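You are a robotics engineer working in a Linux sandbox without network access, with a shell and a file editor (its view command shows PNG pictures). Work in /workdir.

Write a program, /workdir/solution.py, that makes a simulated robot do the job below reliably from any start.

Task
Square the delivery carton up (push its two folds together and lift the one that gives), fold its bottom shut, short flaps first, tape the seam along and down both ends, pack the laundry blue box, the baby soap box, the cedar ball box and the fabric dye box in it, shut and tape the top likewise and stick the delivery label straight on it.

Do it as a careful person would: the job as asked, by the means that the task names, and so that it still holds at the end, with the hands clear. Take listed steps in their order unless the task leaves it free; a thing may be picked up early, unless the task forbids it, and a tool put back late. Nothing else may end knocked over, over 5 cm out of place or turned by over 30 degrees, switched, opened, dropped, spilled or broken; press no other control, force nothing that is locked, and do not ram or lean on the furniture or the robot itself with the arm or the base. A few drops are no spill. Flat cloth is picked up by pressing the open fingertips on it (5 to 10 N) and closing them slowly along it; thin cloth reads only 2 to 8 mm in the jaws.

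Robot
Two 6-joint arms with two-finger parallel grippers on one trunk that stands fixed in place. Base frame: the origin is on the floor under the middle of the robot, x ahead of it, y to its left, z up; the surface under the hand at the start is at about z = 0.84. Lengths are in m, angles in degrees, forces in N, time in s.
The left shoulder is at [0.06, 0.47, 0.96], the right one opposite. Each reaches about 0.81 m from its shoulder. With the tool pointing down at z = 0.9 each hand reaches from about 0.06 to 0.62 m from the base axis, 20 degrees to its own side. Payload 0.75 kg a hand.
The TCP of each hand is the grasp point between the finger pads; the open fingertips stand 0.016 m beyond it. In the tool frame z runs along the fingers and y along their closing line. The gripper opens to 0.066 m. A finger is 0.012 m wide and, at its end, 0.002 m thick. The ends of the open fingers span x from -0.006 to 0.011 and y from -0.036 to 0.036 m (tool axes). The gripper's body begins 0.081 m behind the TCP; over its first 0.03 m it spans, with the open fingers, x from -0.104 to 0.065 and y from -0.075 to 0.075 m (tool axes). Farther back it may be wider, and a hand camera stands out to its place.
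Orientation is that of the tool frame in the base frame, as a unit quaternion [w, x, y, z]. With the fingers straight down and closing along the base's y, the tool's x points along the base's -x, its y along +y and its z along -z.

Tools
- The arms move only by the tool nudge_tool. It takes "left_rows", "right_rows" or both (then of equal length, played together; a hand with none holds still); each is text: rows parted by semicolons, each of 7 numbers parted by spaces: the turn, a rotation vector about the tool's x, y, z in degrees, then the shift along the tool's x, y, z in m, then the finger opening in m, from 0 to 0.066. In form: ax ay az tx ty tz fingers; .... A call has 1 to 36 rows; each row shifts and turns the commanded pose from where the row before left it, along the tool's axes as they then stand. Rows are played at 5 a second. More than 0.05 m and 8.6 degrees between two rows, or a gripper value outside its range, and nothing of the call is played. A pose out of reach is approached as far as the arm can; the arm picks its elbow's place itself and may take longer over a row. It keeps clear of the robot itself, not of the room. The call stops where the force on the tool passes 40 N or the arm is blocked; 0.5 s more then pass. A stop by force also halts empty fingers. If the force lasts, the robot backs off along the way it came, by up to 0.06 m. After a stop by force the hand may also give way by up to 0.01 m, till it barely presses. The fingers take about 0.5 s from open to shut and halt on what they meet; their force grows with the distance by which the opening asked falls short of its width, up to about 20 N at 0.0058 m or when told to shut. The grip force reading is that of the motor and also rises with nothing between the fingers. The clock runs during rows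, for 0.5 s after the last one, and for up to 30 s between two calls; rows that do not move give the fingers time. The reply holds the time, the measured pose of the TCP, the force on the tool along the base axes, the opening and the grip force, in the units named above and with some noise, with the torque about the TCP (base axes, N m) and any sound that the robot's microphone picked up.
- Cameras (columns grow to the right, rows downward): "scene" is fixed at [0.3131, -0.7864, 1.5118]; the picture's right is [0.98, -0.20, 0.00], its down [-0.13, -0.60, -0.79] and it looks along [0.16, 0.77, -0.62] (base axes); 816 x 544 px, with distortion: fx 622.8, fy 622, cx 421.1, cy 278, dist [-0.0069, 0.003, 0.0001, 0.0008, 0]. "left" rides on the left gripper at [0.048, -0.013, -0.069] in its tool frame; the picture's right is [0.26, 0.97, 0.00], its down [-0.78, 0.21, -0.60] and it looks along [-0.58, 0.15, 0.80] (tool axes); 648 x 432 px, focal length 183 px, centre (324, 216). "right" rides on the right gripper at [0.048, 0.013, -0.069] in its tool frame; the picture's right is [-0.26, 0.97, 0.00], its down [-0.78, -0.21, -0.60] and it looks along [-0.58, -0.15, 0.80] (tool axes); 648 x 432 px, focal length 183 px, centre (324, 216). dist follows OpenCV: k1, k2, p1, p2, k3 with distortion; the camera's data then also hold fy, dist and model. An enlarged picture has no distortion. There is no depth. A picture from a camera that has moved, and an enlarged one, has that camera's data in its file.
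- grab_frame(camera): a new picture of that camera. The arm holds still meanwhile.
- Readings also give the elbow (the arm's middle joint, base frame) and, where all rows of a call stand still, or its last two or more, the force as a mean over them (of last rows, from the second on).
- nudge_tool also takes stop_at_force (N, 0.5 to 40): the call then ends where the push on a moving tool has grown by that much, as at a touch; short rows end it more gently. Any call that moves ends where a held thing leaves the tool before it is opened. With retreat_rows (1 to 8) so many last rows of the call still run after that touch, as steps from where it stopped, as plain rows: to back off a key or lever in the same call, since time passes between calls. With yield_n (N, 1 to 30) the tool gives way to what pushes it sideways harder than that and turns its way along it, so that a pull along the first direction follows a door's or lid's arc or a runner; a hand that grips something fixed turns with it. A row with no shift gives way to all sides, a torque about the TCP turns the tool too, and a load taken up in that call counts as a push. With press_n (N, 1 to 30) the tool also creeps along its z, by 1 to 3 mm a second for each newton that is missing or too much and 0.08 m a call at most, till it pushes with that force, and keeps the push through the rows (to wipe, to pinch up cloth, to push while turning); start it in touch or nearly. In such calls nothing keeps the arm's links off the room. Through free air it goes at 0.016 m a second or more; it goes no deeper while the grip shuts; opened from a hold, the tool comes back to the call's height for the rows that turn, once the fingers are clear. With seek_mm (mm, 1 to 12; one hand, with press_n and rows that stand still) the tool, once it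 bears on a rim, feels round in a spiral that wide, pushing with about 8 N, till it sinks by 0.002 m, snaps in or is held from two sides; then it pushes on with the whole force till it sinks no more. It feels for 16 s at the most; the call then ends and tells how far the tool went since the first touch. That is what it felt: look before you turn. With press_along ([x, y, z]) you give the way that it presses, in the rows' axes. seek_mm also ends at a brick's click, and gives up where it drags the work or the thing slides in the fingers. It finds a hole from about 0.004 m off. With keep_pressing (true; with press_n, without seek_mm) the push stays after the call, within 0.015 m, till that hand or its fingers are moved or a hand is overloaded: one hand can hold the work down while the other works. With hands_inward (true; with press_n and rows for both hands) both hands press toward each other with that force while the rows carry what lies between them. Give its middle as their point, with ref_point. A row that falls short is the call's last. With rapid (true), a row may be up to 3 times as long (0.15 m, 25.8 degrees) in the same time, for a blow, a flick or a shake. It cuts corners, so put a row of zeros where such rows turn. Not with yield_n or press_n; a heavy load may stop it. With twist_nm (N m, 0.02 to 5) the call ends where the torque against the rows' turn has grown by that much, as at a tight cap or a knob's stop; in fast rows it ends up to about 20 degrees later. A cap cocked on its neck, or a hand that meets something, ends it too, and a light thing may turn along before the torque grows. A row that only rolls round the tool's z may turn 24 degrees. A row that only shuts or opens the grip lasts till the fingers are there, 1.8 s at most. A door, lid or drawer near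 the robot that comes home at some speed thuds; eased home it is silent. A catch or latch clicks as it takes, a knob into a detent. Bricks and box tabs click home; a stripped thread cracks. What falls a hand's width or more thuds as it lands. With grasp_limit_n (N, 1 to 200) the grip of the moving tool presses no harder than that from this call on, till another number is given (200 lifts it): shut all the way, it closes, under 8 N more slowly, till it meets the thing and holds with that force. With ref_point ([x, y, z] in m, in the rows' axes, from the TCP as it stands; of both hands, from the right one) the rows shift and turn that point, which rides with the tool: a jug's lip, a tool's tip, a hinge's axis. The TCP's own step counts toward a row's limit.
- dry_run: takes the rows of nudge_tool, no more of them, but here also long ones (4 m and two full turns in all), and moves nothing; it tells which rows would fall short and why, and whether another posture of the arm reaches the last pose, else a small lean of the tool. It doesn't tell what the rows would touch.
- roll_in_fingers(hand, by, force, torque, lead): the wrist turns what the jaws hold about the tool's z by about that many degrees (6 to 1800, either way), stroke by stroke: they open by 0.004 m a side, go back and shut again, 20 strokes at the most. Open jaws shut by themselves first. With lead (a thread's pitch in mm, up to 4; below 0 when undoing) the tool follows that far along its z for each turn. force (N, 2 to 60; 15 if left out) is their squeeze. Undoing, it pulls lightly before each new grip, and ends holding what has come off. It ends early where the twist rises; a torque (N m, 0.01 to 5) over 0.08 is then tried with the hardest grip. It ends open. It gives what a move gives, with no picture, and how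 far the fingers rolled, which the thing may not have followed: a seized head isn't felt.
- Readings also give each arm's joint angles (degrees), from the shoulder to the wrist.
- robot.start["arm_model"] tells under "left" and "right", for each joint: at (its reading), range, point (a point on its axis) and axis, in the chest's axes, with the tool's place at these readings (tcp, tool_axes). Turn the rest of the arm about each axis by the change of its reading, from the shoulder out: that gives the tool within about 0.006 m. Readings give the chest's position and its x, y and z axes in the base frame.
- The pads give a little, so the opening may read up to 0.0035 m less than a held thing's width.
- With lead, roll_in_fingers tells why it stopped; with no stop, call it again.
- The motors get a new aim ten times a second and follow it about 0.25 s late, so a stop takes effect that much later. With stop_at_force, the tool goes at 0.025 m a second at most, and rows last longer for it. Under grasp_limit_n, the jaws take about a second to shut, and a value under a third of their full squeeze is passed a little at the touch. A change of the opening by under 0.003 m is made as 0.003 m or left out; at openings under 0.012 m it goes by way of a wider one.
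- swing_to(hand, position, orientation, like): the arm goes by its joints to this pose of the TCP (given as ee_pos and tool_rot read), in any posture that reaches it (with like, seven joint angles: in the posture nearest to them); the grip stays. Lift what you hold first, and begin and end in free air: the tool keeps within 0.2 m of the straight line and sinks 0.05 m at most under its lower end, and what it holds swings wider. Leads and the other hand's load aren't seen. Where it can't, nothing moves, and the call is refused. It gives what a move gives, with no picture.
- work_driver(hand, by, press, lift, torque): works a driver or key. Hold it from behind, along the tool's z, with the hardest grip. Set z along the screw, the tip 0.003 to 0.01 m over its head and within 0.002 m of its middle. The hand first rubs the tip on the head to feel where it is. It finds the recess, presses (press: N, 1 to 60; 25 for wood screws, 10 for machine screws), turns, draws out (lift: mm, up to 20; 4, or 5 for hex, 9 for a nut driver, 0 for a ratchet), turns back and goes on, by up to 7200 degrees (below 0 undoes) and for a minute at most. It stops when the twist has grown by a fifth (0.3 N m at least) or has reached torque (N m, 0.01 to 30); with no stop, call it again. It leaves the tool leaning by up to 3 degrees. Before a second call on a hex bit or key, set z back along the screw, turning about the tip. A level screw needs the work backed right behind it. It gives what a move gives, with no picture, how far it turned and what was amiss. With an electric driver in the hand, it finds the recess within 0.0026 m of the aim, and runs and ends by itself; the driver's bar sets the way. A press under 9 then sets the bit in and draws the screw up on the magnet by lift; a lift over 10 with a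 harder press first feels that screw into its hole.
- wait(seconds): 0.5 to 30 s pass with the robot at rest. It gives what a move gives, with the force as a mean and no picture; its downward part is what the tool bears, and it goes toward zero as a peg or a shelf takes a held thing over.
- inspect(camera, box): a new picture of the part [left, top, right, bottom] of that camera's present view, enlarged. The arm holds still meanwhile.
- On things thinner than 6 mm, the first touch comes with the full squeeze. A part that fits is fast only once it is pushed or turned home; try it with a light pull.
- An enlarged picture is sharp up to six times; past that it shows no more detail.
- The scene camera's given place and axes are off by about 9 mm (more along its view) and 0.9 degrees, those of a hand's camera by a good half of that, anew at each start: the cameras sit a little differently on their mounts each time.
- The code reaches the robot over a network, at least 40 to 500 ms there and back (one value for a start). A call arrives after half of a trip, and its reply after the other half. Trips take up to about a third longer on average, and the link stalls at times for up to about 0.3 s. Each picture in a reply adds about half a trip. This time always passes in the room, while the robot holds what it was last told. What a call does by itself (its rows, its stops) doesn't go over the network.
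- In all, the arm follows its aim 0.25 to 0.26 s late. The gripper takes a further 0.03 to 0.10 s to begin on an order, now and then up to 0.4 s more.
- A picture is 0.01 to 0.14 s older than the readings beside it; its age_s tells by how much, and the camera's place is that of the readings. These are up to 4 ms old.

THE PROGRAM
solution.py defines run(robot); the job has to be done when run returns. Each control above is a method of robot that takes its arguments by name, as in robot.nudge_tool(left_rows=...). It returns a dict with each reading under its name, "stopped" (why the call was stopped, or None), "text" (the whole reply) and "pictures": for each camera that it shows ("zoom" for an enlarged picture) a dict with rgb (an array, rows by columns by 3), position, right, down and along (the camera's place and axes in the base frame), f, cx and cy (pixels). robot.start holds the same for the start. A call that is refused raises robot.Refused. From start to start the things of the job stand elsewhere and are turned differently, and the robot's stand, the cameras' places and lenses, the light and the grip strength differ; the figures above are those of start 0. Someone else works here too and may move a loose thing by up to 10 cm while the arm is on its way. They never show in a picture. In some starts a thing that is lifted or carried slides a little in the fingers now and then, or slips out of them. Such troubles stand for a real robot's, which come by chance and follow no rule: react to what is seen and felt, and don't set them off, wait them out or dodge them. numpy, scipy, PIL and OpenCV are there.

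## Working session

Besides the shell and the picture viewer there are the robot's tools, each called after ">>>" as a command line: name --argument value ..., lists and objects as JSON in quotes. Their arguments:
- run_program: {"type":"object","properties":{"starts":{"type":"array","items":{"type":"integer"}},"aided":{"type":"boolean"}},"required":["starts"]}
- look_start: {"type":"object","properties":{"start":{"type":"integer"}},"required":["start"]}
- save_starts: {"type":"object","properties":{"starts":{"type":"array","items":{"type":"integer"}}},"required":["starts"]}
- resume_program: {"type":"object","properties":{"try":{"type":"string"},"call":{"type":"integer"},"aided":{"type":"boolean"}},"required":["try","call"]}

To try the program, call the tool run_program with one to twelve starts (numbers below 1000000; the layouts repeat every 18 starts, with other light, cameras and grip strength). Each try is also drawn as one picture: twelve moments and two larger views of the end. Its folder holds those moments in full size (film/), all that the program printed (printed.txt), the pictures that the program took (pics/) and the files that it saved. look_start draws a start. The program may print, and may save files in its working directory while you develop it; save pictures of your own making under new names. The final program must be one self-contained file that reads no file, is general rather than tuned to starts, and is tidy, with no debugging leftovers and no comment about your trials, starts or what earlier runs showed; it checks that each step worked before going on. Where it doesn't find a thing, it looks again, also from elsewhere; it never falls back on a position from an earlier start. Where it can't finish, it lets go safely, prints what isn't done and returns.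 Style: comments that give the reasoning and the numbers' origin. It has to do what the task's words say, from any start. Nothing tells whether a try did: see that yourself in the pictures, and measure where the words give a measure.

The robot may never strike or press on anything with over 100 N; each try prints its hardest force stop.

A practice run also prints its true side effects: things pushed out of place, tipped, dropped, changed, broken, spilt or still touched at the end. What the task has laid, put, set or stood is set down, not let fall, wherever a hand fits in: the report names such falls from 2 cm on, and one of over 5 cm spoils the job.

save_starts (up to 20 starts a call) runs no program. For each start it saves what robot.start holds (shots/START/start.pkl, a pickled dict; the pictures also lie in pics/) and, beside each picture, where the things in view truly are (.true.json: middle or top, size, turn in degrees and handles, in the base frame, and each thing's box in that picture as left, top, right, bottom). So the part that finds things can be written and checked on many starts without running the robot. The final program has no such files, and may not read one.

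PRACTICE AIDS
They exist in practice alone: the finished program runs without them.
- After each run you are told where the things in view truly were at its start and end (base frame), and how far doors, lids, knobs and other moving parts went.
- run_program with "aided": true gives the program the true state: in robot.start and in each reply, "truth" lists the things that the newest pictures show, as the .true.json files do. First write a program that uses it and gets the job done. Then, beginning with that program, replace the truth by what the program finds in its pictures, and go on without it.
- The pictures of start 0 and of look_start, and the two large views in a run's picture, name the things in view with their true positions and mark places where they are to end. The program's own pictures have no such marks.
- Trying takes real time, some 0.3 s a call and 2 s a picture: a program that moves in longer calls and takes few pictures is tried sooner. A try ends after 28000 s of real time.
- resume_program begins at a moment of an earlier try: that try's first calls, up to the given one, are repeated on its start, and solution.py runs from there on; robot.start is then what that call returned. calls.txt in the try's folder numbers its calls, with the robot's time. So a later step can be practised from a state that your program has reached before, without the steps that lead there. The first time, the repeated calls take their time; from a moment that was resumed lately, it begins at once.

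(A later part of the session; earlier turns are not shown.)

>>> run_program --starts '[3001,3002,3003,3004,3005,3006,3007,3008,3009,3010,3011,3012]'

```text
start 3001: the program ran to its end; ended at 1196 s after 779 calls; force stops 0; side effects: none; picture: runs/133_start3001/film.png
truly, at the start (base frame, m): delivery carton middle [0.445, -0.115, 0.842], turned -90.0 degrees; laundry blue box middle [0.435, 0.2, 0.869], turned -90.0 degrees; delivery carton inside top [0.4, -0.115, 0.918], turned -90.0 degrees; baby soap box middle [0.435, 0.09, 0.868], turned -90.0 degrees; cedar ball box middle [0.35, 0.2, 0.87], turned -90.0 degrees; fabric dye box middle [0.35, 0.09, 0.867], turned -90.0 degrees; delivery label middle [0.56, 0.145, 0.926], turned -90.0 degrees; delivery carton front bottom flap middle [0.356, -0.115, 0.842], turned to 0.0 degrees (shut 90.0, open 0.0); delivery carton back bottom flap middle [0.356, -0.265, 0.851], turned to 0.0 degrees (shut 90.0, open 0.0); delivery carton left bottom flap middle [0.36, -0.08, 0.848], turned to 0.0 degrees (shut 90.0, open 0.0); delivery carton right bottom flap middle [0.36, -0.3, 0.844], turned to -0.0 degrees (shut 90.0, open 0.0); delivery carton back wall middle [0.445, -0.265, 0.851], turned to 178.0 degrees (shut 90.0, open 0.0); delivery carton left wall middle [0.445, -0.08, 0.848], turned to 2.0 degrees (shut 90.0, open 0.0); goods board middle [0.48, 0.145, 0.845], turned -90.0 degrees; delivery carton right wall middle [0.445, -0.3, 0.844], turned to 2.0 degrees (shut 90.0, open 0.0); delivery carton front top flap middle [0.534, -0.115, 0.842], turned to 0.0 degrees (shut 90.0, open 0.0)
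truly, at the end (base frame, m): delivery carton middle [0.286, -0.162, 0.892], turned 135.0 degrees; delivery label middle [0.321, -0.135, 0.945], turned -134.0 degrees; red tape gun middle [0.474, -0.472, 0.88], turned 1.0 degrees; tape gun board middle [0.476, -0.475, 0.845], turned -90.0 degrees; delivery carton left wall middle [0.418, -0.185, 0.892], turned to 88.2 degrees (shut 90.0, open 0.0); delivery carton left top flap middle [0.391, -0.159, 0.939], turned to 89.8 degrees (shut 90.0, open 0.0); delivery carton front top flap middle [0.313, -0.135, 0.943], turned to 90.1 degrees (shut 90.0, open 0.0)
truly, parts that move: delivery carton front bottom flap turns from 90 (shut) to 0 (open) degrees: 0 at the start, -0.1 to 90.5 on the way, 90.1 at the end; delivery carton back bottom flap turns from 90 (shut) to 0 (open) degrees: 0 at the start, 0 to 90.4 on the way, 90.1 at the end; delivery carton left bottom flap turns from 90 (shut) to 0 (open) degrees: 0 at the start, 0 to 155 on the way, 89.7 at the end; delivery carton right bottom flap turns from 90 (shut) to 0 (open) degrees: -0 at the start, -0 to 153 on the way, 89.7 at the end; delivery carton back wall turns from 90 (shut) to 0 (open) degrees: 178 at the start, 47.1 to 178 on the way, 91.8 at the end; delivery carton left wall turns from 90 (shut) to 0 (open) degrees: 2 at the start, 2 to 132.9 on the way, 88.2 at the end; delivery carton right wall turns from 90 (shut) to 0 (open) degrees: 2 at the start, 2 to 132.9 on the way, 88.2 at the end; delivery carton front top flap turns from 90 (shut) to 0 (open) degrees: 0 at the start, -68.1 to 90.3 on the way, 90.1 at the end

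start 3002: the program ran to its end; ended at 1330 s after 768 calls; force stops 0; side effects: none; picture: runs/133_start3002/film.png
truly, at the start (base frame, m): delivery carton middle [0.495, -0.165, 0.842], turned -90.0 degrees; laundry blue box middle [0.485, 0.143, 0.869], turned -91.0 degrees; delivery carton inside top [0.45, -0.165, 0.918], turned -90.0 degrees; baby soap box middle [0.483, 0.033, 0.868], turned -91.0 degrees; cedar ball box middle [0.4, 0.145, 0.87], turned -91.0 degrees; fabric dye box middle [0.398, 0.035, 0.867], turned -91.0 degrees; delivery label middle [0.609, 0.086, 0.926], turned -91.0 degrees; delivery carton left bottom flap middle [0.41, -0.13, 0.848], turned to 0.0 degrees (shut 90.0, open 0.0); delivery carton front bottom flap middle [0.406, -0.165, 0.842], turned to 0.0 degrees (shut 90.0, open 0.0); delivery carton left wall middle [0.495, -0.13, 0.848], turned to 2.0 degrees (shut 90.0, open 0.0); delivery carton back bottom flap middle [0.406, -0.315, 0.851], turned to 0.0 degrees (shut 90.0, open 0.0); delivery carton back wall middle [0.495, -0.315, 0.851], turned to 178.0 degrees (shut 90.0, open 0.0); delivery carton left top flap middle [0.58, -0.13, 0.848], turned to 0.0 degrees (shut 90.0, open 0.0); delivery carton front top flap middle [0.584, -0.165, 0.842], turned to 0.0 degrees (shut 90.0, open 0.0); delivery carton back top flap middle [0.584, -0.315, 0.851], turned to 0.0 degrees (shut 90.0, open 0.0); goods board middle [0.529, 0.088, 0.845], turned -91.0 degrees
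truly, at the end (base frame, m): delivery carton middle [0.328, -0.222, 0.892], turned 131.0 degrees; delivery label middle [0.359, -0.199, 0.945], turned -138.0 degrees; red tape gun middle [0.517, -0.515, 0.88], turned 1.0 degrees; tape gun board middle [0.52, -0.519, 0.845], turned -90.0 degrees; delivery carton front top flap middle [0.357, -0.196, 0.943], turned to 90.2 degrees (shut 90.0, open 0.0); delivery carton back top flap middle [0.41, -0.141, 0.943], turned to 90.1 degrees (shut 90.0, open 0.0)
truly, parts that move: delivery carton left bottom flap turns from 90 (shut) to 0 (open) degrees: 0 at the start, 0 to 150.1 on the way, 89.7 at the end; delivery carton front bottom flap turns from 90 (shut) to 0 (open) degrees: 0 at the start, -0.1 to 90.4 on the way, 90 at the end; delivery carton left wall turns from 90 (shut) to 0 (open) degrees: 2 at the start, 2 to 132.9 on the way, 87.5 at the end; delivery carton back bottom flap turns from 90 (shut) to 0 (open) degrees: 0 at the start, 0 to 90.3 on the way, 90 at the end; delivery carton back wall turns from 90 (shut) to 0 (open) degrees: 178 at the start, 47.1 to 178 on the way, 92.5 at the end; delivery carton left top flap turns from 90 (shut) to 0 (open) degrees: 0 at the start, 0 to 110.1 on the way, 89.9 at the end; delivery carton front top flap turns from 90 (shut) to 0 (open) degrees: 0 at the start, -61.7 to 90.3 on the way, 90.2 at the end; delivery carton back top flap turns from 90 (shut) to 0 (open) degrees: 0 at the start, -65.9 to 90.5 on the way, 90.1 at the end

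start 3003: the program ran to its end; ended at 1232 s after 764 calls; force stops 0; side effects: none; picture: runs/133_start3003/film.png
truly, at the start (base frame, m): delivery carton middle [0.445, -0.065, 0.842], turned -90.0 degrees; laundry blue box middle [0.437, 0.248, 0.869], turned -90.0 degrees; delivery carton inside top [0.4, -0.065, 0.918], turned -90.0 degrees; baby soap box middle [0.437, 0.138, 0.868], turned -90.0 degrees; cedar ball box middle [0.352, 0.248, 0.87], turned -90.0 degrees; fabric dye box middle [0.352, 0.138, 0.867], turned -90.0 degrees; delivery label middle [0.562, 0.194, 0.926], turned -90.0 degrees; delivery carton front bottom flap middle [0.356, -0.065, 0.842], turned to 0.0 degrees (shut 90.0, open 0.0); delivery carton left bottom flap middle [0.36, -0.03, 0.848], turned to 0.0 degrees (shut 90.0, open 0.0); delivery carton back bottom flap middle [0.356, -0.215, 0.851], turned to 0.0 degrees (shut 90.0, open 0.0); goods board middle [0.482, 0.193, 0.845], turned -90.0 degrees; delivery carton left wall middle [0.445, -0.03, 0.848], turned to 2.0 degrees (shut 90.0, open 0.0); delivery carton right bottom flap middle [0.36, -0.25, 0.844], turned to -0.0 degrees (shut 90.0, open 0.0); delivery carton back wall middle [0.445, -0.215, 0.851], turned to 178.0 degrees (shut 90.0, open 0.0); delivery carton right wall middle [0.445, -0.25, 0.844], turned to 2.0 degrees (shut 90.0, open 0.0); label feeder middle [0.588, 0.194, 0.888], turned -90.0 degrees
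truly, at the end (base frame, m): delivery carton middle [0.279, -0.176, 0.892], turned 133.0 degrees; delivery label middle [0.311, -0.146, 0.945], turned -135.0 degrees; red tape gun middle [0.468, -0.427, 0.88], turned -4.0 degrees; tape gun board middle [0.47, -0.43, 0.845], turned -95.0 degrees; delivery carton left top flap middle [0.383, -0.175, 0.939], turned to 89.9 degrees (shut 90.0, open 0.0); delivery carton left wall middle [0.41, -0.202, 0.892], turned to 87.5 degrees (shut 90.0, open 0.0); delivery carton front top flap middle [0.307, -0.149, 0.943], turned to 90.2 degrees (shut 90.0, open 0.0); goods board middle [0.482, 0.193, 0.845], turned -90.0 degrees
truly, parts that move: delivery carton front bottom flap turns from 90 (shut) to 0 (open) degrees: 0 at the start, -0.1 to 90.4 on the way, 90 at the end; delivery carton left bottom flap turns from 90 (shut) to 0 (open) degrees: 0 at the start, 0 to 151.3 on the way, 89.7 at the end; delivery carton back bottom flap turns from 90 (shut) to 0 (open) degrees: 0 at the start, 0 to 90.3 on the way, 90 at the end; delivery carton left wall turns from 90 (shut) to 0 (open) degrees: 2 at the start, 2 to 133.4 on the way, 87.5 at the end; delivery carton right bottom flap turns from 90 (shut) to 0 (open) degrees: -0 at the start, -0 to 148.3 on the way, 89.7 at the end; delivery carton back wall turns from 90 (shut) to 0 (open) degrees: 178 at the start, 46.6 to 178 on the way, 92.5 at the end; delivery carton right wall turns from 90 (shut) to 0 (open) degrees: 2 at the start, 2 to 89.3 on the way, 87.5 at the end; delivery carton left top flap turns from 90 (shut) to 0 (open) degrees: 0 at the start, 0 to 109.5 on the way, 89.9 at the end
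pack the cedar ball box: what the left hand held has slipped out

start 3004: the program ran to its end; ended at 765 s after 522 calls; force stops 6, the hardest at 49 N; side effects: none; picture: runs/133_start3004/film.png
truly, at the start (base frame, m): delivery carton middle [0.445, -0.115, 0.842], turned -90.0 degrees; laundry blue box middle [0.432, 0.196, 0.869], turned -92.0 degrees; delivery carton inside top [0.4, -0.115, 0.918], turned -90.0 degrees; baby soap box middle [0.427, 0.086, 0.868], turned -92.0 degrees; cedar ball box middle [0.347, 0.199, 0.87], turned -92.0 degrees; fabric dye box middle [0.342, 0.089, 0.867], turned -92.0 degrees; delivery label middle [0.554, 0.136, 0.926], turned -92.0 degrees; delivery carton left bottom flap middle [0.36, -0.08, 0.848], turned to 0.0 degrees (shut 90.0, open 0.0); delivery carton front bottom flap middle [0.356, -0.115, 0.842], turned to 0.0 degrees (shut 90.0, open 0.0); delivery carton left wall middle [0.445, -0.08, 0.848], turned to 2.0 degrees (shut 90.0, open 0.0); delivery carton back bottom flap middle [0.356, -0.265, 0.851], turned to 0.0 degrees (shut 90.0, open 0.0); delivery carton back wall middle [0.445, -0.265, 0.851], turned to 178.0 degrees (shut 90.0, open 0.0); delivery carton left top flap middle [0.53, -0.08, 0.848], turned to 0.0 degrees (shut 90.0, open 0.0); delivery carton front top flap middle [0.534, -0.115, 0.842], turned to 0.0 degrees (shut 90.0, open 0.0); goods board middle [0.474, 0.139, 0.845], turned -92.0 degrees; delivery carton back top flap middle [0.534, -0.265, 0.851], turned to 0.0 degrees (shut 90.0, open 0.0)
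truly, at the end (base frame, m): delivery carton middle [0.282, -0.178, 0.892], turned 133.0 degrees; laundry blue box middle [0.332, -0.068, 0.865], turned -48.0 degrees; baby soap box middle [0.491, 0.074, 0.868], turned -91.0 degrees; fabric dye box middle [0.342, 0.089, 0.867], turned -92.0 degrees; delivery label middle [0.554, 0.136, 0.926], turned -92.0 degrees; red tape gun middle [0.461, -0.469, 0.88], turned 0.0 degrees; tape gun board middle [0.463, -0.471, 0.845], turned -90.0 degrees; delivery carton left top flap middle [0.412, -0.204, 0.977], turned to 1.2 degrees (shut 90.0, open 0.0); delivery carton front top flap middle [0.267, -0.192, 0.975], turned to -33.7 degrees (shut 90.0, open 0.0); delivery carton left wall middle [0.412, -0.204, 0.892], turned to 87.4 degrees (shut 90.0, open 0.0); delivery carton left bottom flap middle [0.385, -0.177, 0.847], turned to 91.5 degrees (shut 90.0, open 0.0)
truly, parts that move: delivery carton left bottom flap turns from 90 (shut) to 0 (open) degrees: 0 at the start, 0 to 156.2 on the way, 91.5 at the end; delivery carton front bottom flap turns from 90 (shut) to 0 (open) degrees: 0 at the start, -0.1 to 90.4 on the way, 90.3 at the end; delivery carton left wall turns from 90 (shut) to 0 (open) degrees: 2 at the start, 2 to 131.6 on the way, 87.4 at the end; delivery carton back bottom flap turns from 90 (shut) to 0 (open) degrees: 0 at the start, 0 to 90.4 on the way, 90.1 at the end; delivery carton back wall turns from 90 (shut) to 0 (open) degrees: 178 at the start, 48.4 to 178 on the way, 92.6 at the end; delivery carton left top flap turns from 90 (shut) to 0 (open) degrees: 0 at the start, 0 to 1.2 on the way, 1.2 at the end; delivery carton front top flap turns from 90 (shut) to 0 (open) degrees: 0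 at the start, -60 to 0.8 on the way, -33.7 at the end; delivery carton back top flap turns from 90 (shut) to 0 (open) degrees: 0 at the start, -70.1 to 2.4 on the way, -39.8 at the end
pack the baby soap box: a move was stopped: stopped in row 1 (left hand): the force on the tool passed its limit at 47 N (the readings are from after the stop); the commanded pose is now the measured one
pack the baby soap box: a move was stopped: stopped in row 1 (left hand): the force on the tool passed its limit at 46 N (the readings are from after the stop); the commanded pose is now the measured one
pack the baby soap box: a move was stopped: stopped in row 1 (left hand): the force on the tool passed its limit at 49 N (the readings are from after the stop); the commanded pose is now the measured one
pack the baby soap box: a move was stopped: stopped in row 1 (left hand): the force on the tool passed its limit at 40 N (the readings are from after the stop); the commanded pose is now the measured one
pack the baby soap box: a move was stopped: stopped in row 1 (left hand): the force on the tool passed its limit at 48 N (the readings are from after the stop); the commanded pose is now the measured one
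pack the baby soap box: a move was stopped: stopped in row 1 (left hand): the force on the tool passed its limit at 43 N (the readings are from after the stop); the commanded pose is now the measured one
Stopped, because six tries to pack the baby soap box failed. Not done: pack the baby soap box, pack the cedar ball box, pack the fabric dye box, fold the short top flaps, fold the long top flaps, tape the top, put the tape gun back, stick the label on.

start 3005: the program ran to its end; ended at 668 s after 335 calls; force stops 0; side effects: pc gun is still touched; picture: runs/133_start3005/film.png
truly, at the start (base frame, m): laundry blue box middle [0.435, 0.2, 0.869], turned -90.0 degrees; delivery carton inside top [0.4, -0.115, 0.918], turned -90.0 degrees; baby soap box middle [0.435, 0.09, 0.868], turned -90.0 degrees; cedar ball box middle [0.35, 0.2, 0.87], turned -90.0 degrees; fabric dye box middle [0.35, 0.09, 0.867], turned -90.0 degrees; delivery label middle [0.56, 0.145, 0.926], turned -90.0 degrees; delivery carton front bottom flap middle [0.356, -0.115, 0.842], turned to 0.0 degrees (shut 90.0, open 0.0); delivery carton back bottom flap middle [0.356, -0.265, 0.851], turned to 0.0 degrees (shut 90.0, open 0.0); delivery carton left bottom flap middle [0.36, -0.08, 0.848], turned to 0.0 degrees (shut 90.0, open 0.0); delivery carton right bottom flap middle [0.36, -0.3, 0.844], turned to -0.0 degrees (shut 90.0, open 0.0); delivery carton back wall middle [0.445, -0.265, 0.851], turned to 178.0 degrees (shut 90.0, open 0.0); delivery carton left wall middle [0.445, -0.08, 0.848], turned to 2.0 degrees (shut 90.0, open 0.0); delivery carton right wall middle [0.445, -0.3, 0.844], turned to 2.0 degrees (shut 90.0, open 0.0); goods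 board middle [0.48, 0.145, 0.845], turned -90.0 degrees; delivery carton front top flap middle [0.534, -0.115, 0.842], turned to 0.0 degrees (shut 90.0, open 0.0); delivery carton left top flap middle [0.53, -0.08, 0.848], turned to 0.0 degrees (shut 90.0, open 0.0)
truly, at the end (base frame, m): delivery carton middle [0.451, -0.093, 0.966], turned 125.0 degrees; laundry blue box middle [0.435, 0.2, 0.869], turned -90.0 degrees; cedar ball box middle [0.35, 0.2, 0.87], turned -90.0 degrees; delivery label middle [0.56, 0.145, 0.926], turned -90.0 degrees; red tape gun middle [0.342, -0.26, 1.106], turned -1.0 degrees; delivery carton back bottom flap middle [0.347, -0.159, 1.04], turned to 53.1 degrees (shut 90.0, open 0.0); delivery carton right bottom flap middle [0.342, -0.075, 1.012], turned to 91.8 degrees (shut 90.0, open 0.0); delivery carton front bottom flap middle [0.426, -0.11, 1.04], turned to 52.8 degrees (shut 90.0, open 0.0); delivery carton back wall middle [0.322, -0.176, 0.966], turned to 92.6 degrees (shut 90.0, open 0.0); delivery carton left bottom flap middle [0.43, -0.194, 1.012], turned to 91.5 degrees (shut 90.0, open 0.0); delivery carton left wall middle [0.451, -0.226, 0.966], turned to 87.4 degrees (shut 90.0, open 0.0); delivery carton back top flap middle [0.322, -0.176, 0.878], turned to 0.9 degrees (shut 90.0, open 0.0); delivery carton left top flap middle [0.451, -0.226, 0.882], turned to -0.0 degrees (shut 90.0, open 0.0); tape gun board middle [0.476, -0.492, 0.845], turned -92.0 degrees; goods board middle [0.48, 0.145, 0.845], turned -90.0 degrees; label feeder middle [0.586, 0.145, 0.888], turned -90.0 degrees
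truly, parts that move: delivery carton front bottom flap turns from 90 (shut) to 0 (open) degrees: 0 at the start, -0.1 to 90.4 on the way, 52.8 at the end; delivery carton back bottom flap turns from 90 (shut) to 0 (open) degrees: 0 at the start, 0 to 90.4 on the way, 53.1 at the end; delivery carton left bottom flap turns from 90 (shut) to 0 (open) degrees: 0 at the start, 0 to 151.5 on the way, 91.5 at the end; delivery carton right bottom flap turns from 90 (shut) to 0 (open) degrees: -0 at the start, -0 to 152 on the way, 91.8 at the end; delivery carton back wall turns from 90 (shut) to 0 (open) degrees: 178 at the start, 47.4 to 178 on the way, 92.6 at the end; delivery carton left wall turns from 90 (shut) to 0 (open) degrees: 2 at the start, 2 to 132.6 on the way, 87.4 at the end; delivery carton right wall turns from 90 (shut) to 0 (open) degrees: 2 at the start, 2 to 132.6 on the way, 87.4 at the end; delivery carton front top flap turns from 90 (shut) to 0 (open) degrees: 0 at the start, -0.4 to 1.4 on the way, -0.2 at the end
tape the bottom: the gun has slid in the jaws
tape the bottom: the gun has slid in the jaws
get clear: the right hand has no free way to [ 0.246 -0.523  0.938]
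get clear: the right hand has no free way to [ 0.246 -0.523  0.937]
get clear: the right hand has no free way to [ 0.246 -0.523  0.938]
get clear: the right hand has no free way to [ 0.246 -0.523  0.937]
get clear: the right hand has no free way to [ 0.246 -0.523  0.937]
Stopped, because the hands cannot get clear. Not done: tape the bottom, turn the carton over, spread the long top flaps, pack the laundry blue box, pack the baby soap box, pack the cedar ball box, pack the fabric dye box, fold the short top flaps, fold the long top flaps, tape the top, put the tape gun back, stick the label on.
Not everything is back in its place, because the right hand has no free way to [ 0.247 -0.519  0.937].
get clear: the right hand has no free way to [ 0.246 -0.523  0.938]
get clear: the right hand has no free way to [ 0.246 -0.523  0.938]
get clear: the right hand has no free way to [ 0.246 -0.523  0.938]
get clear: the right hand has no free way to [ 0.246 -0.523  0.938]
get clear: the right hand has no free way to [ 0.246 -0.522  0.938]
The arms are not folded up, because the hands cannot get clear.

start 3006: the program ran to its end; ended at 1096 s after 727 calls; force stops 0; side effects: none; picture: runs/133_start3006/film.png
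truly, at the start (base frame, m): delivery carton middle [0.445, -0.115, 0.842], turned -90.0 degrees; laundry blue box middle [0.439, 0.193, 0.869], turned -89.0 degrees; delivery carton inside top [0.4, -0.115, 0.918], turned -90.0 degrees; baby soap box middle [0.442, 0.083, 0.868], turned -89.0 degrees; cedar ball box middle [0.354, 0.191, 0.87], turned -89.0 degrees; fabric dye box middle [0.357, 0.081, 0.867], turned -89.0 degrees; delivery label middle [0.566, 0.141, 0.926], turned -89.0 degrees; delivery carton left bottom flap middle [0.36, -0.08, 0.848], turned to 0.0 degrees (shut 90.0, open 0.0); delivery carton front bottom flap middle [0.356, -0.115, 0.842], turned to 0.0 degrees (shut 90.0, open 0.0); delivery carton left wall middle [0.445, -0.08, 0.848], turned to 2.0 degrees (shut 90.0, open 0.0); goods board middle [0.486, 0.139, 0.845], turned -89.0 degrees; delivery carton back bottom flap middle [0.356, -0.265, 0.851], turned to 0.0 degrees (shut 90.0, open 0.0); delivery carton right bottom flap middle [0.36, -0.3, 0.844], turned to -0.0 degrees (shut 90.0, open 0.0); delivery carton back wall middle [0.445, -0.265, 0.851], turned to 178.0 degrees (shut 90.0, open 0.0); delivery carton left top flap middle [0.53, -0.08, 0.848], turned to 0.0 degrees (shut 90.0, open 0.0); label feeder middle [0.592, 0.142, 0.888], turned -89.0 degrees
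truly, at the end (base frame, m): delivery carton middle [0.279, -0.171, 0.892], turned 133.0 degrees; delivery label middle [0.311, -0.143, 0.945], turned -136.0 degrees; red tape gun middle [0.461, -0.469, 0.88], turned 5.0 degrees; tape gun board middle [0.463, -0.473, 0.845], turned -86.0 degrees; delivery carton left wall middle [0.41, -0.198, 0.892], turned to 88.3 degrees (shut 90.0, open 0.0); delivery carton left top flap middle [0.383, -0.171, 0.939], turned to 89.9 degrees (shut 90.0, open 0.0); delivery carton front top flap middle [0.306, -0.145, 0.943], turned to 90.2 degrees (shut 90.0, open 0.0)
truly, parts that move: delivery carton left bottom flap turns from 90 (shut) to 0 (open) degrees: 0 at the start, 0 to 151 on the way, 89.7 at the end; delivery carton front bottom flap turns from 90 (shut) to 0 (open) degrees: 0 at the start, -0.1 to 90.4 on the way, 90 at the end; delivery carton left wall turns from 90 (shut) to 0 (open) degrees: 2 at the start, 2 to 132.7 on the way, 88.3 at the end; delivery carton back bottom flap turns from 90 (shut) to 0 (open) degrees: 0 at the start, 0 to 90.4 on the way, 90 at the end; delivery carton right bottom flap turns from 90 (shut) to 0 (open) degrees: -0 at the start, -0 to 152.7 on the way, 89.7 at the end; delivery carton back wall turns from 90 (shut) to 0 (open) degrees: 178 at the start, 47.3 to 178 on the way, 91.7 at the end; delivery carton left top flap turns from 90 (shut) to 0 (open) degrees: 0 at the start, 0 to 109.5 on the way, 89.9 at the end; delivery carton front top flap turns from 90 (shut) to 0 (open) degrees: 0 at the start, -60.2 to 90.3 on the way, 90.2 at the end

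start 3007: the program ran to its end; ended at 1264 s after 803 calls; force stops 0; side effects: none; picture: runs/133_start3007/film.png
truly, at the start (base frame, m): delivery carton middle [0.445, -0.115, 0.842], turned -90.0 degrees; laundry blue box middle [0.427, 0.199, 0.869], turned -90.0 degrees; delivery carton inside top [0.4, -0.115, 0.918], turned -90.0 degrees; baby soap box middle [0.426, 0.089, 0.868], turned -90.0 degrees; cedar ball box middle [0.342, 0.2, 0.87], turned -90.0 degrees; fabric dye box middle [0.341, 0.09, 0.867], turned -90.0 degrees; delivery label middle [0.552, 0.143, 0.926], turned -90.0 degrees; delivery carton left bottom flap middle [0.36, -0.08, 0.848], turned to 0.0 degrees (shut 90.0, open 0.0); delivery carton front bottom flap middle [0.356, -0.115, 0.842], turned to 0.0 degrees (shut 90.0, open 0.0); delivery carton left wall middle [0.445, -0.08, 0.848], turned to 2.0 degrees (shut 90.0, open 0.0); delivery carton back bottom flap middle [0.356, -0.265, 0.851], turned to 0.0 degrees (shut 90.0, open 0.0); delivery carton back wall middle [0.445, -0.265, 0.851], turned to 178.0 degrees (shut 90.0, open 0.0); delivery carton left top flap middle [0.53, -0.08, 0.848], turned to 0.0 degrees (shut 90.0, open 0.0); delivery carton front top flap middle [0.534, -0.115, 0.842], turned to 0.0 degrees (shut 90.0, open 0.0); goods board middle [0.472, 0.144, 0.845], turned -90.0 degrees; delivery carton back top flap middle [0.534, -0.265, 0.851], turned to 0.0 degrees (shut 90.0, open 0.0)
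truly, at the end (base frame, m): delivery carton middle [0.283, -0.172, 0.892], turned 135.0 degrees; delivery label middle [0.316, -0.144, 0.945], turned -135.0 degrees; red tape gun middle [0.458, -0.467, 0.88], turned -4.0 degrees; tape gun board middle [0.463, -0.47, 0.845], turned -95.0 degrees; delivery carton left wall middle [0.414, -0.195, 0.892], turned to 87.5 degrees (shut 90.0, open 0.0); delivery carton front top flap middle [0.31, -0.145, 0.943], turned to 90.1 degrees (shut 90.0, open 0.0)
truly, parts that move: delivery carton left bottom flap turns from 90 (shut) to 0 (open) degrees: 0 at the start, 0 to 150.7 on the way, 89.7 at the end; delivery carton front bottom flap turns from 90 (shut) to 0 (open) degrees: 0 at the start, -0.1 to 90.4 on the way, 90 at the end; delivery carton left wall turns from 90 (shut) to 0 (open) degrees: 2 at the start, 2 to 132.6 on the way, 87.5 at the end; delivery carton back bottom flap turns from 90 (shut) to 0 (open) degrees: 0 at the start, 0 to 90.4 on the way, 90 at the end; delivery carton back wall turns from 90 (shut) to 0 (open) degrees: 178 at the start, 47.4 to 178 on the way, 92.5 at the end; delivery carton left top flap turns from 90 (shut) to 0 (open) degrees: 0 at the start, 0 to 109.8 on the way, 89.8 at the end; delivery carton front top flap turns from 90 (shut) to 0 (open) degrees: 0 at the start, -60.7 to 90.3 on the way, 90.1 at the end; delivery carton back top flap turns from 90 (shut) to 0 (open) degrees: 0 at the start, -70.2 to 90.5 on the way, 90.1 at the end
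pack the laundry blue box: what the left hand held has slipped out
pack the baby soap box: what the left hand held has slipped out

start 3008: the program ran to its end; ended at 838 s after 480 calls; force stops 6, the hardest at 45 N; side effects: none; picture: runs/133_start3008/film.png
truly, at the start (base frame, m): laundry blue box middle [0.489, 0.25, 0.869], turned -90.0 degrees; delivery carton inside top [0.45, -0.065, 0.918], turned -90.0 degrees; baby soap box middle [0.489, 0.14, 0.868], turned -90.0 degrees; cedar ball box middle [0.404, 0.25, 0.87], turned -90.0 degrees; fabric dye box middle [0.404, 0.14, 0.867], turned -90.0 degrees; delivery label middle [0.614, 0.195, 0.926], turned -90.0 degrees; goods board middle [0.534, 0.195, 0.845], turned -90.0 degrees; delivery carton front bottom flap middle [0.406, -0.065, 0.842], turned to 0.0 degrees (shut 90.0, open 0.0); delivery carton left bottom flap middle [0.41, -0.03, 0.848], turned to 0.0 degrees (shut 90.0, open 0.0); delivery carton back bottom flap middle [0.406, -0.215, 0.851], turned to 0.0 degrees (shut 90.0, open 0.0); delivery carton right bottom flap middle [0.41, -0.25, 0.844], turned to -0.0 degrees (shut 90.0, open 0.0); label feeder middle [0.64, 0.194, 0.888], turned -90.0 degrees; delivery carton left wall middle [0.495, -0.03, 0.848], turned to 2.0 degrees (shut 90.0, open 0.0); delivery carton back wall middle [0.495, -0.215, 0.851], turned to 178.0 degrees (shut 90.0, open 0.0); delivery carton right wall middle [0.495, -0.25, 0.844], turned to 2.0 degrees (shut 90.0, open 0.0); delivery carton left top flap middle [0.58, -0.03, 0.848], turned to 0.0 degrees (shut 90.0, open 0.0)
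truly, at the end (base frame, m): delivery carton middle [0.331, -0.184, 0.892], turned 133.0 degrees; laundry blue box middle [0.55, 0.217, 0.869], turned -90.0 degrees; baby soap box middle [0.489, 0.14, 0.868], turned -90.0 degrees; cedar ball box middle [0.405, 0.25, 0.87], turned -90.0 degrees; fabric dye box middle [0.404, 0.14, 0.867], turned -90.0 degrees; delivery label middle [0.615, 0.194, 0.926], turned -90.0 degrees; red tape gun middle [0.522, -0.415, 0.88], turned -1.0 degrees; tape gun board middle [0.524, -0.419, 0.845], turned -92.0 degrees; delivery carton left top flap middle [0.461, -0.212, 0.977], turned to 1.0 degrees (shut 90.0, open 0.0); delivery carton front top flap middle [0.315, -0.198, 0.975], turned to -34.0 degrees (shut 90.0, open 0.0); delivery carton left wall middle [0.462, -0.213, 0.892], turned to 88.6 degrees (shut 90.0, open 0.0)
truly, parts that move: delivery carton front bottom flap turns from 90 (shut) to 0 (open) degrees: 0 at the start, -0.1 to 90.4 on the way, 90.2 at the end; delivery carton left bottom flap turns from 90 (shut) to 0 (open) degrees: 0 at the start, 0 to 148.8 on the way, 89.9 at the end; delivery carton back bottom flap turns from 90 (shut) to 0 (open) degrees: 0 at the start, 0 to 90.4 on the way, 90 at the end; delivery carton right bottom flap turns from 90 (shut) to 0 (open) degrees: -0 at the start, -0 to 150.7 on the way, 89.9 at the end; delivery carton left wall turns from 90 (shut) to 0 (open) degrees: 2 at the start, 2 to 133.1 on the way, 88.6 at the end; delivery carton back wall turns from 90 (shut) to 0 (open) degrees: 178 at the start, 46.9 to 178 on the way, 91.4 at the end; delivery carton right wall turns from 90 (shut) to 0 (open) degrees: 2 at the start, 2 to 133.1 on the way, 88.6 at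 the end; delivery carton left top flap turns from 90 (shut) to 0 (open) degrees: 0 at the start, 0 to 1 on the way, 1 at the end
pack the laundry blue box: a move was stopped: stopped in row 1 (left hand): the force on the tool passed its limit at 45 N (the readings are from after the stop); the commanded pose is now the measured one
pack the laundry blue box: a move was stopped: stopped in row 1 (left hand): the force on the tool passed its limit at 41 N (the readings are from after the stop); the commanded pose is now the measured one
pack the laundry blue box: a move was stopped: stopped in row 1 (left hand): the force on the tool passed its limit at 43 N (the readings are from after the stop); the commanded pose is now the measured one
pack the laundry blue box: a move was stopped: stopped in row 1 (left hand): the force on the tool passed its limit at 41 N (the readings are from after the stop); the commanded pose is now the measured one
pack the laundry blue box: a move was stopped: stopped in row 1 (left hand): the force on the tool passed its limit at 44 N (the readings are from after the stop); the commanded pose is now the measured one
pack the laundry blue box: a move was stopped: stopped in row 1 (left hand): the force on the tool passed its limit at 42 N (the readings are from after the stop); the commanded pose is now the measured one
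Stopped, because six tries to pack the laundry blue box failed. Not done: pack the laundry blue box, pack the baby soap box, pack the cedar ball box, pack the fabric dye box, fold the short top flaps, fold the long top flaps, tape the top, put the tape gun back, stick the label on.

start 3009: the program ran to its end; ended at 1123 s after 771 calls; force stops 0; side effects: none; picture: runs/133_start3009/film.png
truly, at the start (base frame, m): delivery carton middle [0.445, -0.015, 0.842], turned -90.0 degrees; laundry blue box middle [0.438, 0.288, 0.869], turned -90.0 degrees; delivery carton inside top [0.4, -0.015, 0.918], turned -90.0 degrees; baby soap box middle [0.439, 0.178, 0.868], turned -90.0 degrees; cedar ball box middle [0.353, 0.287, 0.87], turned -90.0 degrees; fabric dye box middle [0.354, 0.177, 0.867], turned -90.0 degrees; delivery label middle [0.564, 0.233, 0.926], turned -90.0 degrees; delivery carton left bottom flap middle [0.36, 0.02, 0.848], turned to 0.0 degrees (shut 90.0, open 0.0); delivery carton front bottom flap middle [0.356, -0.015, 0.842], turned to 0.0 degrees (shut 90.0, open 0.0); goods board middle [0.484, 0.233, 0.845], turned -90.0 degrees; delivery carton back bottom flap middle [0.356, -0.165, 0.851], turned to 0.0 degrees (shut 90.0, open 0.0); delivery carton left wall middle [0.445, 0.02, 0.848], turned to 2.0 degrees (shut 90.0, open 0.0); delivery carton right bottom flap middle [0.36, -0.2, 0.844], turned to -0.0 degrees (shut 90.0, open 0.0); label feeder middle [0.59, 0.233, 0.888], turned -90.0 degrees; delivery carton back wall middle [0.445, -0.165, 0.851], turned to 178.0 degrees (shut 90.0, open 0.0); delivery carton right wall middle [0.445, -0.2, 0.844], turned to 2.0 degrees (shut 90.0, open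 0.0)
truly, at the end (base frame, m): delivery carton middle [0.283, -0.153, 0.892], turned 136.0 degrees; delivery label middle [0.313, -0.123, 0.945], turned -133.0 degrees; red tape gun middle [0.474, -0.384, 0.88], turned 2.0 degrees; tape gun board middle [0.477, -0.387, 0.845], turned -89.0 degrees; goods board middle [0.484, 0.233, 0.845], turned -90.0 degrees; delivery carton left top flap middle [0.386, -0.147, 0.939], turned to 89.8 degrees (shut 90.0, open 0.0); delivery carton left wall middle [0.415, -0.172, 0.892], turned to 87.5 degrees (shut 90.0, open 0.0); label feeder middle [0.59, 0.233, 0.888], turned -90.0 degrees
truly, parts that move: delivery carton left bottom flap turns from 90 (shut) to 0 (open) degrees: 0 at the start, 0 to 151.8 on the way, 89.7 at the end; delivery carton front bottom flap turns from 90 (shut) to 0 (open) degrees: 0 at the start, -0.7 to 90.4 on the way, 90 at the end; delivery carton back bottom flap turns from 90 (shut) to 0 (open) degrees: 0 at the start, 0 to 90.5 on the way, 90 at the end; delivery carton left wall turns from 90 (shut) to 0 (open) degrees: 2 at the start, 2 to 133.8 on the way, 87.5 at the end; delivery carton right bottom flap turns from 90 (shut) to 0 (open) degrees: -0 at the start, -0 to 158.6 on the way, 89.8 at the end; delivery carton back wall turns from 90 (shut) to 0 (open) degrees: 178 at the start, 46.2 to 178 on the way, 92.5 at the end; delivery carton right wall turns from 90 (shut) to 0 (open) degrees: 2 at the start, 2 to 133.8 on the way, 87.5 at the end; delivery carton left top flap turns from 90 (shut) to 0 (open) degrees: 0 at the start, 0 to 111.1 on the way, 89.8 at the end

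start 3010: the program ran to its end; ended at 1236 s after 791 calls; force stops 0; side effects: none; picture: runs/133_start3010/film.png
truly, at the start (base frame, m): delivery carton middle [0.545, -0.165, 0.842], turned -90.0 degrees; laundry blue box middle [0.535, 0.15, 0.869], turned -90.0 degrees; delivery carton inside top [0.5, -0.165, 0.918], turned -90.0 degrees; baby soap box middle [0.535, 0.04, 0.868], turned -90.0 degrees; cedar ball box middle [0.45, 0.15, 0.87], turned -90.0 degrees; fabric dye box middle [0.45, 0.04, 0.867], turned -90.0 degrees; delivery label middle [0.66, 0.095, 0.926], turned -90.0 degrees; delivery carton front bottom flap middle [0.456, -0.165, 0.842], turned to 0.0 degrees (shut 90.0, open 0.0); delivery carton back bottom flap middle [0.456, -0.315, 0.851], turned to 0.0 degrees (shut 90.0, open 0.0); delivery carton left bottom flap middle [0.46, -0.13, 0.848], turned to 0.0 degrees (shut 90.0, open 0.0); delivery carton left wall middle [0.545, -0.13, 0.848], turned to 2.0 degrees (shut 90.0, open 0.0); delivery carton back wall middle [0.545, -0.315, 0.851], turned to 178.0 degrees (shut 90.0, open 0.0); delivery carton front top flap middle [0.634, -0.165, 0.842], turned to 0.0 degrees (shut 90.0, open 0.0); delivery carton left top flap middle [0.63, -0.13, 0.848], turned to 0.0 degrees (shut 90.0, open 0.0); delivery carton back top flap middle [0.634, -0.315, 0.851], turned to 0.0 degrees (shut 90.0, open 0.0); red tape gun middle [0.565, -0.543, 0.88], turned 1.0 degrees
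truly, at the end (base frame, m): delivery carton middle [0.378, -0.221, 0.892], turned 131.0 degrees; delivery label middle [0.412, -0.195, 0.945], turned -137.0 degrees; red tape gun middle [0.56, -0.541, 0.88], turned 2.0 degrees; tape gun board middle [0.566, -0.545, 0.845], turned -89.0 degrees; delivery carton left top flap middle [0.481, -0.225, 0.939], turned to 89.8 degrees (shut 90.0, open 0.0); delivery carton front top flap middle [0.407, -0.196, 0.943], turned to 90.1 degrees (shut 90.0, open 0.0); delivery carton left wall middle [0.508, -0.253, 0.892], turned to 87.4 degrees (shut 90.0, open 0.0); delivery carton back top flap middle [0.462, -0.141, 0.943], turned to 90.0 degrees (shut 90.0, open 0.0)
truly, parts that move: delivery carton front bottom flap turns from 90 (shut) to 0 (open) degrees: 0 at the start, -0.9 to 90.4 on the way, 90 at the end; delivery carton back bottom flap turns from 90 (shut) to 0 (open) degrees: 0 at the start, -1.2 to 90.3 on the way, 90 at the end; delivery carton left bottom flap turns from 90 (shut) to 0 (open) degrees: 0 at the start, 0 to 151.6 on the way, 89.7 at the end; delivery carton left wall turns from 90 (shut) to 0 (open) degrees: 2 at the start, 2 to 132.7 on the way, 87.4 at the end; delivery carton back wall turns from 90 (shut) to 0 (open) degrees: 178 at the start, 47.3 to 178 on the way, 92.6 at the end; delivery carton front top flap turns from 90 (shut) to 0 (open) degrees: 0 at the start, -61 to 90.3 on the way, 90.1 at the end; delivery carton left top flap turns from 90 (shut) to 0 (open) degrees: 0 at the start, 0 to 110.8 on the way, 89.8 at the end; delivery carton back top flap turns from 90 (shut) to 0 (open) degrees: 0 at the start, -61.9 to 90.6 on the way, 90 at the end
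fold the long bottom flaps: the carton has been moved

start 3011: the program ran to its end; ended at 1353 s after 789 calls; force stops 0; side effects: none; picture: runs/133_start3011/film.png
truly, at the start (base frame, m): laundry blue box middle [0.435, 0.25, 0.869], turned -90.0 degrees; delivery carton inside top [0.4, -0.065, 0.918], turned -90.0 degrees; baby soap box middle [0.435, 0.14, 0.868], turned -90.0 degrees; cedar ball box middle [0.35, 0.25, 0.87], turned -90.0 degrees; fabric dye box middle [0.35, 0.14, 0.867], turned -90.0 degrees; delivery label middle [0.56, 0.195, 0.926], turned -90.0 degrees; delivery carton front bottom flap middle [0.356, -0.065, 0.842], turned to 0.0 degrees (shut 90.0, open 0.0); delivery carton left bottom flap middle [0.36, -0.03, 0.848], turned to 0.0 degrees (shut 90.0, open 0.0); delivery carton back bottom flap middle [0.356, -0.215, 0.851], turned to 0.0 degrees (shut 90.0, open 0.0); delivery carton left wall middle [0.445, -0.03, 0.848], turned to 2.0 degrees (shut 90.0, open 0.0); delivery carton right bottom flap middle [0.36, -0.25, 0.844], turned to -0.0 degrees (shut 90.0, open 0.0); delivery carton back wall middle [0.445, -0.215, 0.851], turned to 178.0 degrees (shut 90.0, open 0.0); delivery carton right wall middle [0.445, -0.25, 0.844], turned to 2.0 degrees (shut 90.0, open 0.0); delivery carton left top flap middle [0.53, -0.03, 0.848], turned to 0.0 degrees (shut 90.0, open 0.0); delivery carton front top flap middle [0.534, -0.065, 0.842], turned to 0.0 degrees (shut 90.0, open 0.0); delivery carton back top flap middle [0.534, -0.215, 0.851], turned to 0.0 degrees (shut 90.0, open 0.0)
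truly, at the end (base frame, m): delivery carton middle [0.281, -0.173, 0.892], turned 134.0 degrees; delivery label middle [0.316, -0.147, 0.945], turned -135.0 degrees; red tape gun middle [0.475, -0.429, 0.88], turned -1.0 degrees; tape gun board middle [0.478, -0.432, 0.845], turned -93.0 degrees; delivery carton left top flap middle [0.384, -0.171, 0.939], turned to 89.8 degrees (shut 90.0, open 0.0); delivery carton left wall middle [0.412, -0.197, 0.892], turned to 87.5 degrees (shut 90.0, open 0.0); delivery carton front top flap middle [0.308, -0.146, 0.943], turned to 90.1 degrees (shut 90.0, open 0.0); goods board middle [0.48, 0.195, 0.845], turned -90.0 degrees
truly, parts that move: delivery carton front bottom flap turns from 90 (shut) to 0 (open) degrees: 0 at the start, -0.1 to 90.4 on the way, 90 at the end; delivery carton left bottom flap turns from 90 (shut) to 0 (open) degrees: 0 at the start, 0 to 151 on the way, 89.7 at the end; delivery carton back bottom flap turns from 90 (shut) to 0 (open) degrees: 0 at the start, 0 to 90.4 on the way, 90 at the end; delivery carton left wall turns from 90 (shut) to 0 (open) degrees: 2 at the start, 2 to 133 on the way, 87.5 at the end; delivery carton right bottom flap turns from 90 (shut) to 0 (open) degrees: -0 at the start, -0 to 153.5 on the way, 89.7 at the end; delivery carton back wall turns from 90 (shut) to 0 (open) degrees: 178 at the start, 47 to 178 on the way, 92.5 at the end; delivery carton right wall turns from 90 (shut) to 0 (open) degrees: 2 at the start, 2 to 88.9 on the way, 87.5 at the end; delivery carton left top flap turns from 90 (shut) to 0 (open) degrees: 0 at the start, 0 to 110.9 on the way, 89.8 at the end

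start 3012: the program ran to its end; ended at 1540 s after 818 calls; force stops 0; side effects: none; picture: runs/133_start3012/film.png
truly, at the start (base frame, m): delivery carton middle [0.445, -0.015, 0.842], turned -90.0 degrees; laundry blue box middle [0.437, 0.286, 0.869], turned -88.0 degrees; delivery carton inside top [0.4, -0.015, 0.918], turned -90.0 degrees; baby soap box middle [0.439, 0.177, 0.868], turned -88.0 degrees; cedar ball box middle [0.352, 0.284, 0.87], turned -88.0 degrees; fabric dye box middle [0.354, 0.174, 0.867], turned -88.0 degrees; delivery label middle [0.563, 0.235, 0.926], turned -88.0 degrees; delivery carton front bottom flap middle [0.356, -0.015, 0.842], turned to 0.0 degrees (shut 90.0, open 0.0); goods board middle [0.483, 0.233, 0.845], turned -88.0 degrees; delivery carton left bottom flap middle [0.36, 0.02, 0.848], turned to 0.0 degrees (shut 90.0, open 0.0); delivery carton back bottom flap middle [0.356, -0.165, 0.851], turned to 0.0 degrees (shut 90.0, open 0.0); label feeder middle [0.589, 0.236, 0.888], turned -88.0 degrees; delivery carton right bottom flap middle [0.36, -0.2, 0.844], turned to -0.0 degrees (shut 90.0, open 0.0); delivery carton left wall middle [0.445, 0.02, 0.848], turned to 2.0 degrees (shut 90.0, open 0.0); delivery carton back wall middle [0.445, -0.165, 0.851], turned to 178.0 degrees (shut 90.0, open 0.0); delivery carton right wall middle [0.445, -0.2, 0.844], turned to 2.0 degrees (shut 90.0, open 0.0)
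truly, at the end (base frame, m): delivery carton middle [0.29, -0.143, 0.892], turned 132.0 degrees; delivery label middle [0.326, -0.116, 0.945], turned -136.0 degrees; red tape gun middle [0.474, -0.377, 0.88], turned 2.0 degrees; tape gun board middle [0.477, -0.381, 0.845], turned -89.0 degrees; delivery carton left wall middle [0.42, -0.172, 0.892], turned to 87.5 degrees (shut 90.0, open 0.0); delivery carton left top flap middle [0.393, -0.145, 0.939], turned to 89.8 degrees (shut 90.0, open 0.0); goods board middle [0.483, 0.233, 0.845], turned -89.0 degrees
truly, parts that move: delivery carton front bottom flap turns from 90 (shut) to 0 (open) degrees: 0 at the start, -0.8 to 90.4 on the way, 90 at the end; delivery carton left bottom flap turns from 90 (shut) to 0 (open) degrees: 0 at the start, 0 to 152.2 on the way, 89.7 at the end; delivery carton back bottom flap turns from 90 (shut) to 0 (open) degrees: 0 at the start, 0 to 90.3 on the way, 90 at the end; delivery carton right bottom flap turns from 90 (shut) to 0 (open) degrees: -0 at the start, -0 to 147.6 on the way, 89.7 at the end; delivery carton left wall turns from 90 (shut) to 0 (open) degrees: 2 at the start, 2 to 132.4 on the way, 87.5 at the end; delivery carton back wall turns from 90 (shut) to 0 (open) degrees: 178 at the start, 47.6 to 178 on the way, 92.5 at the end; delivery carton right wall turns from 90 (shut) to 0 (open) degrees: 2 at the start, 2 to 132.4 on the way, 87.5 at the end; delivery carton left top flap turns from 90 (shut) to 0 (open) degrees: 0 at the start, 0 to 108.6 on the way, 89.8 at the end
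```

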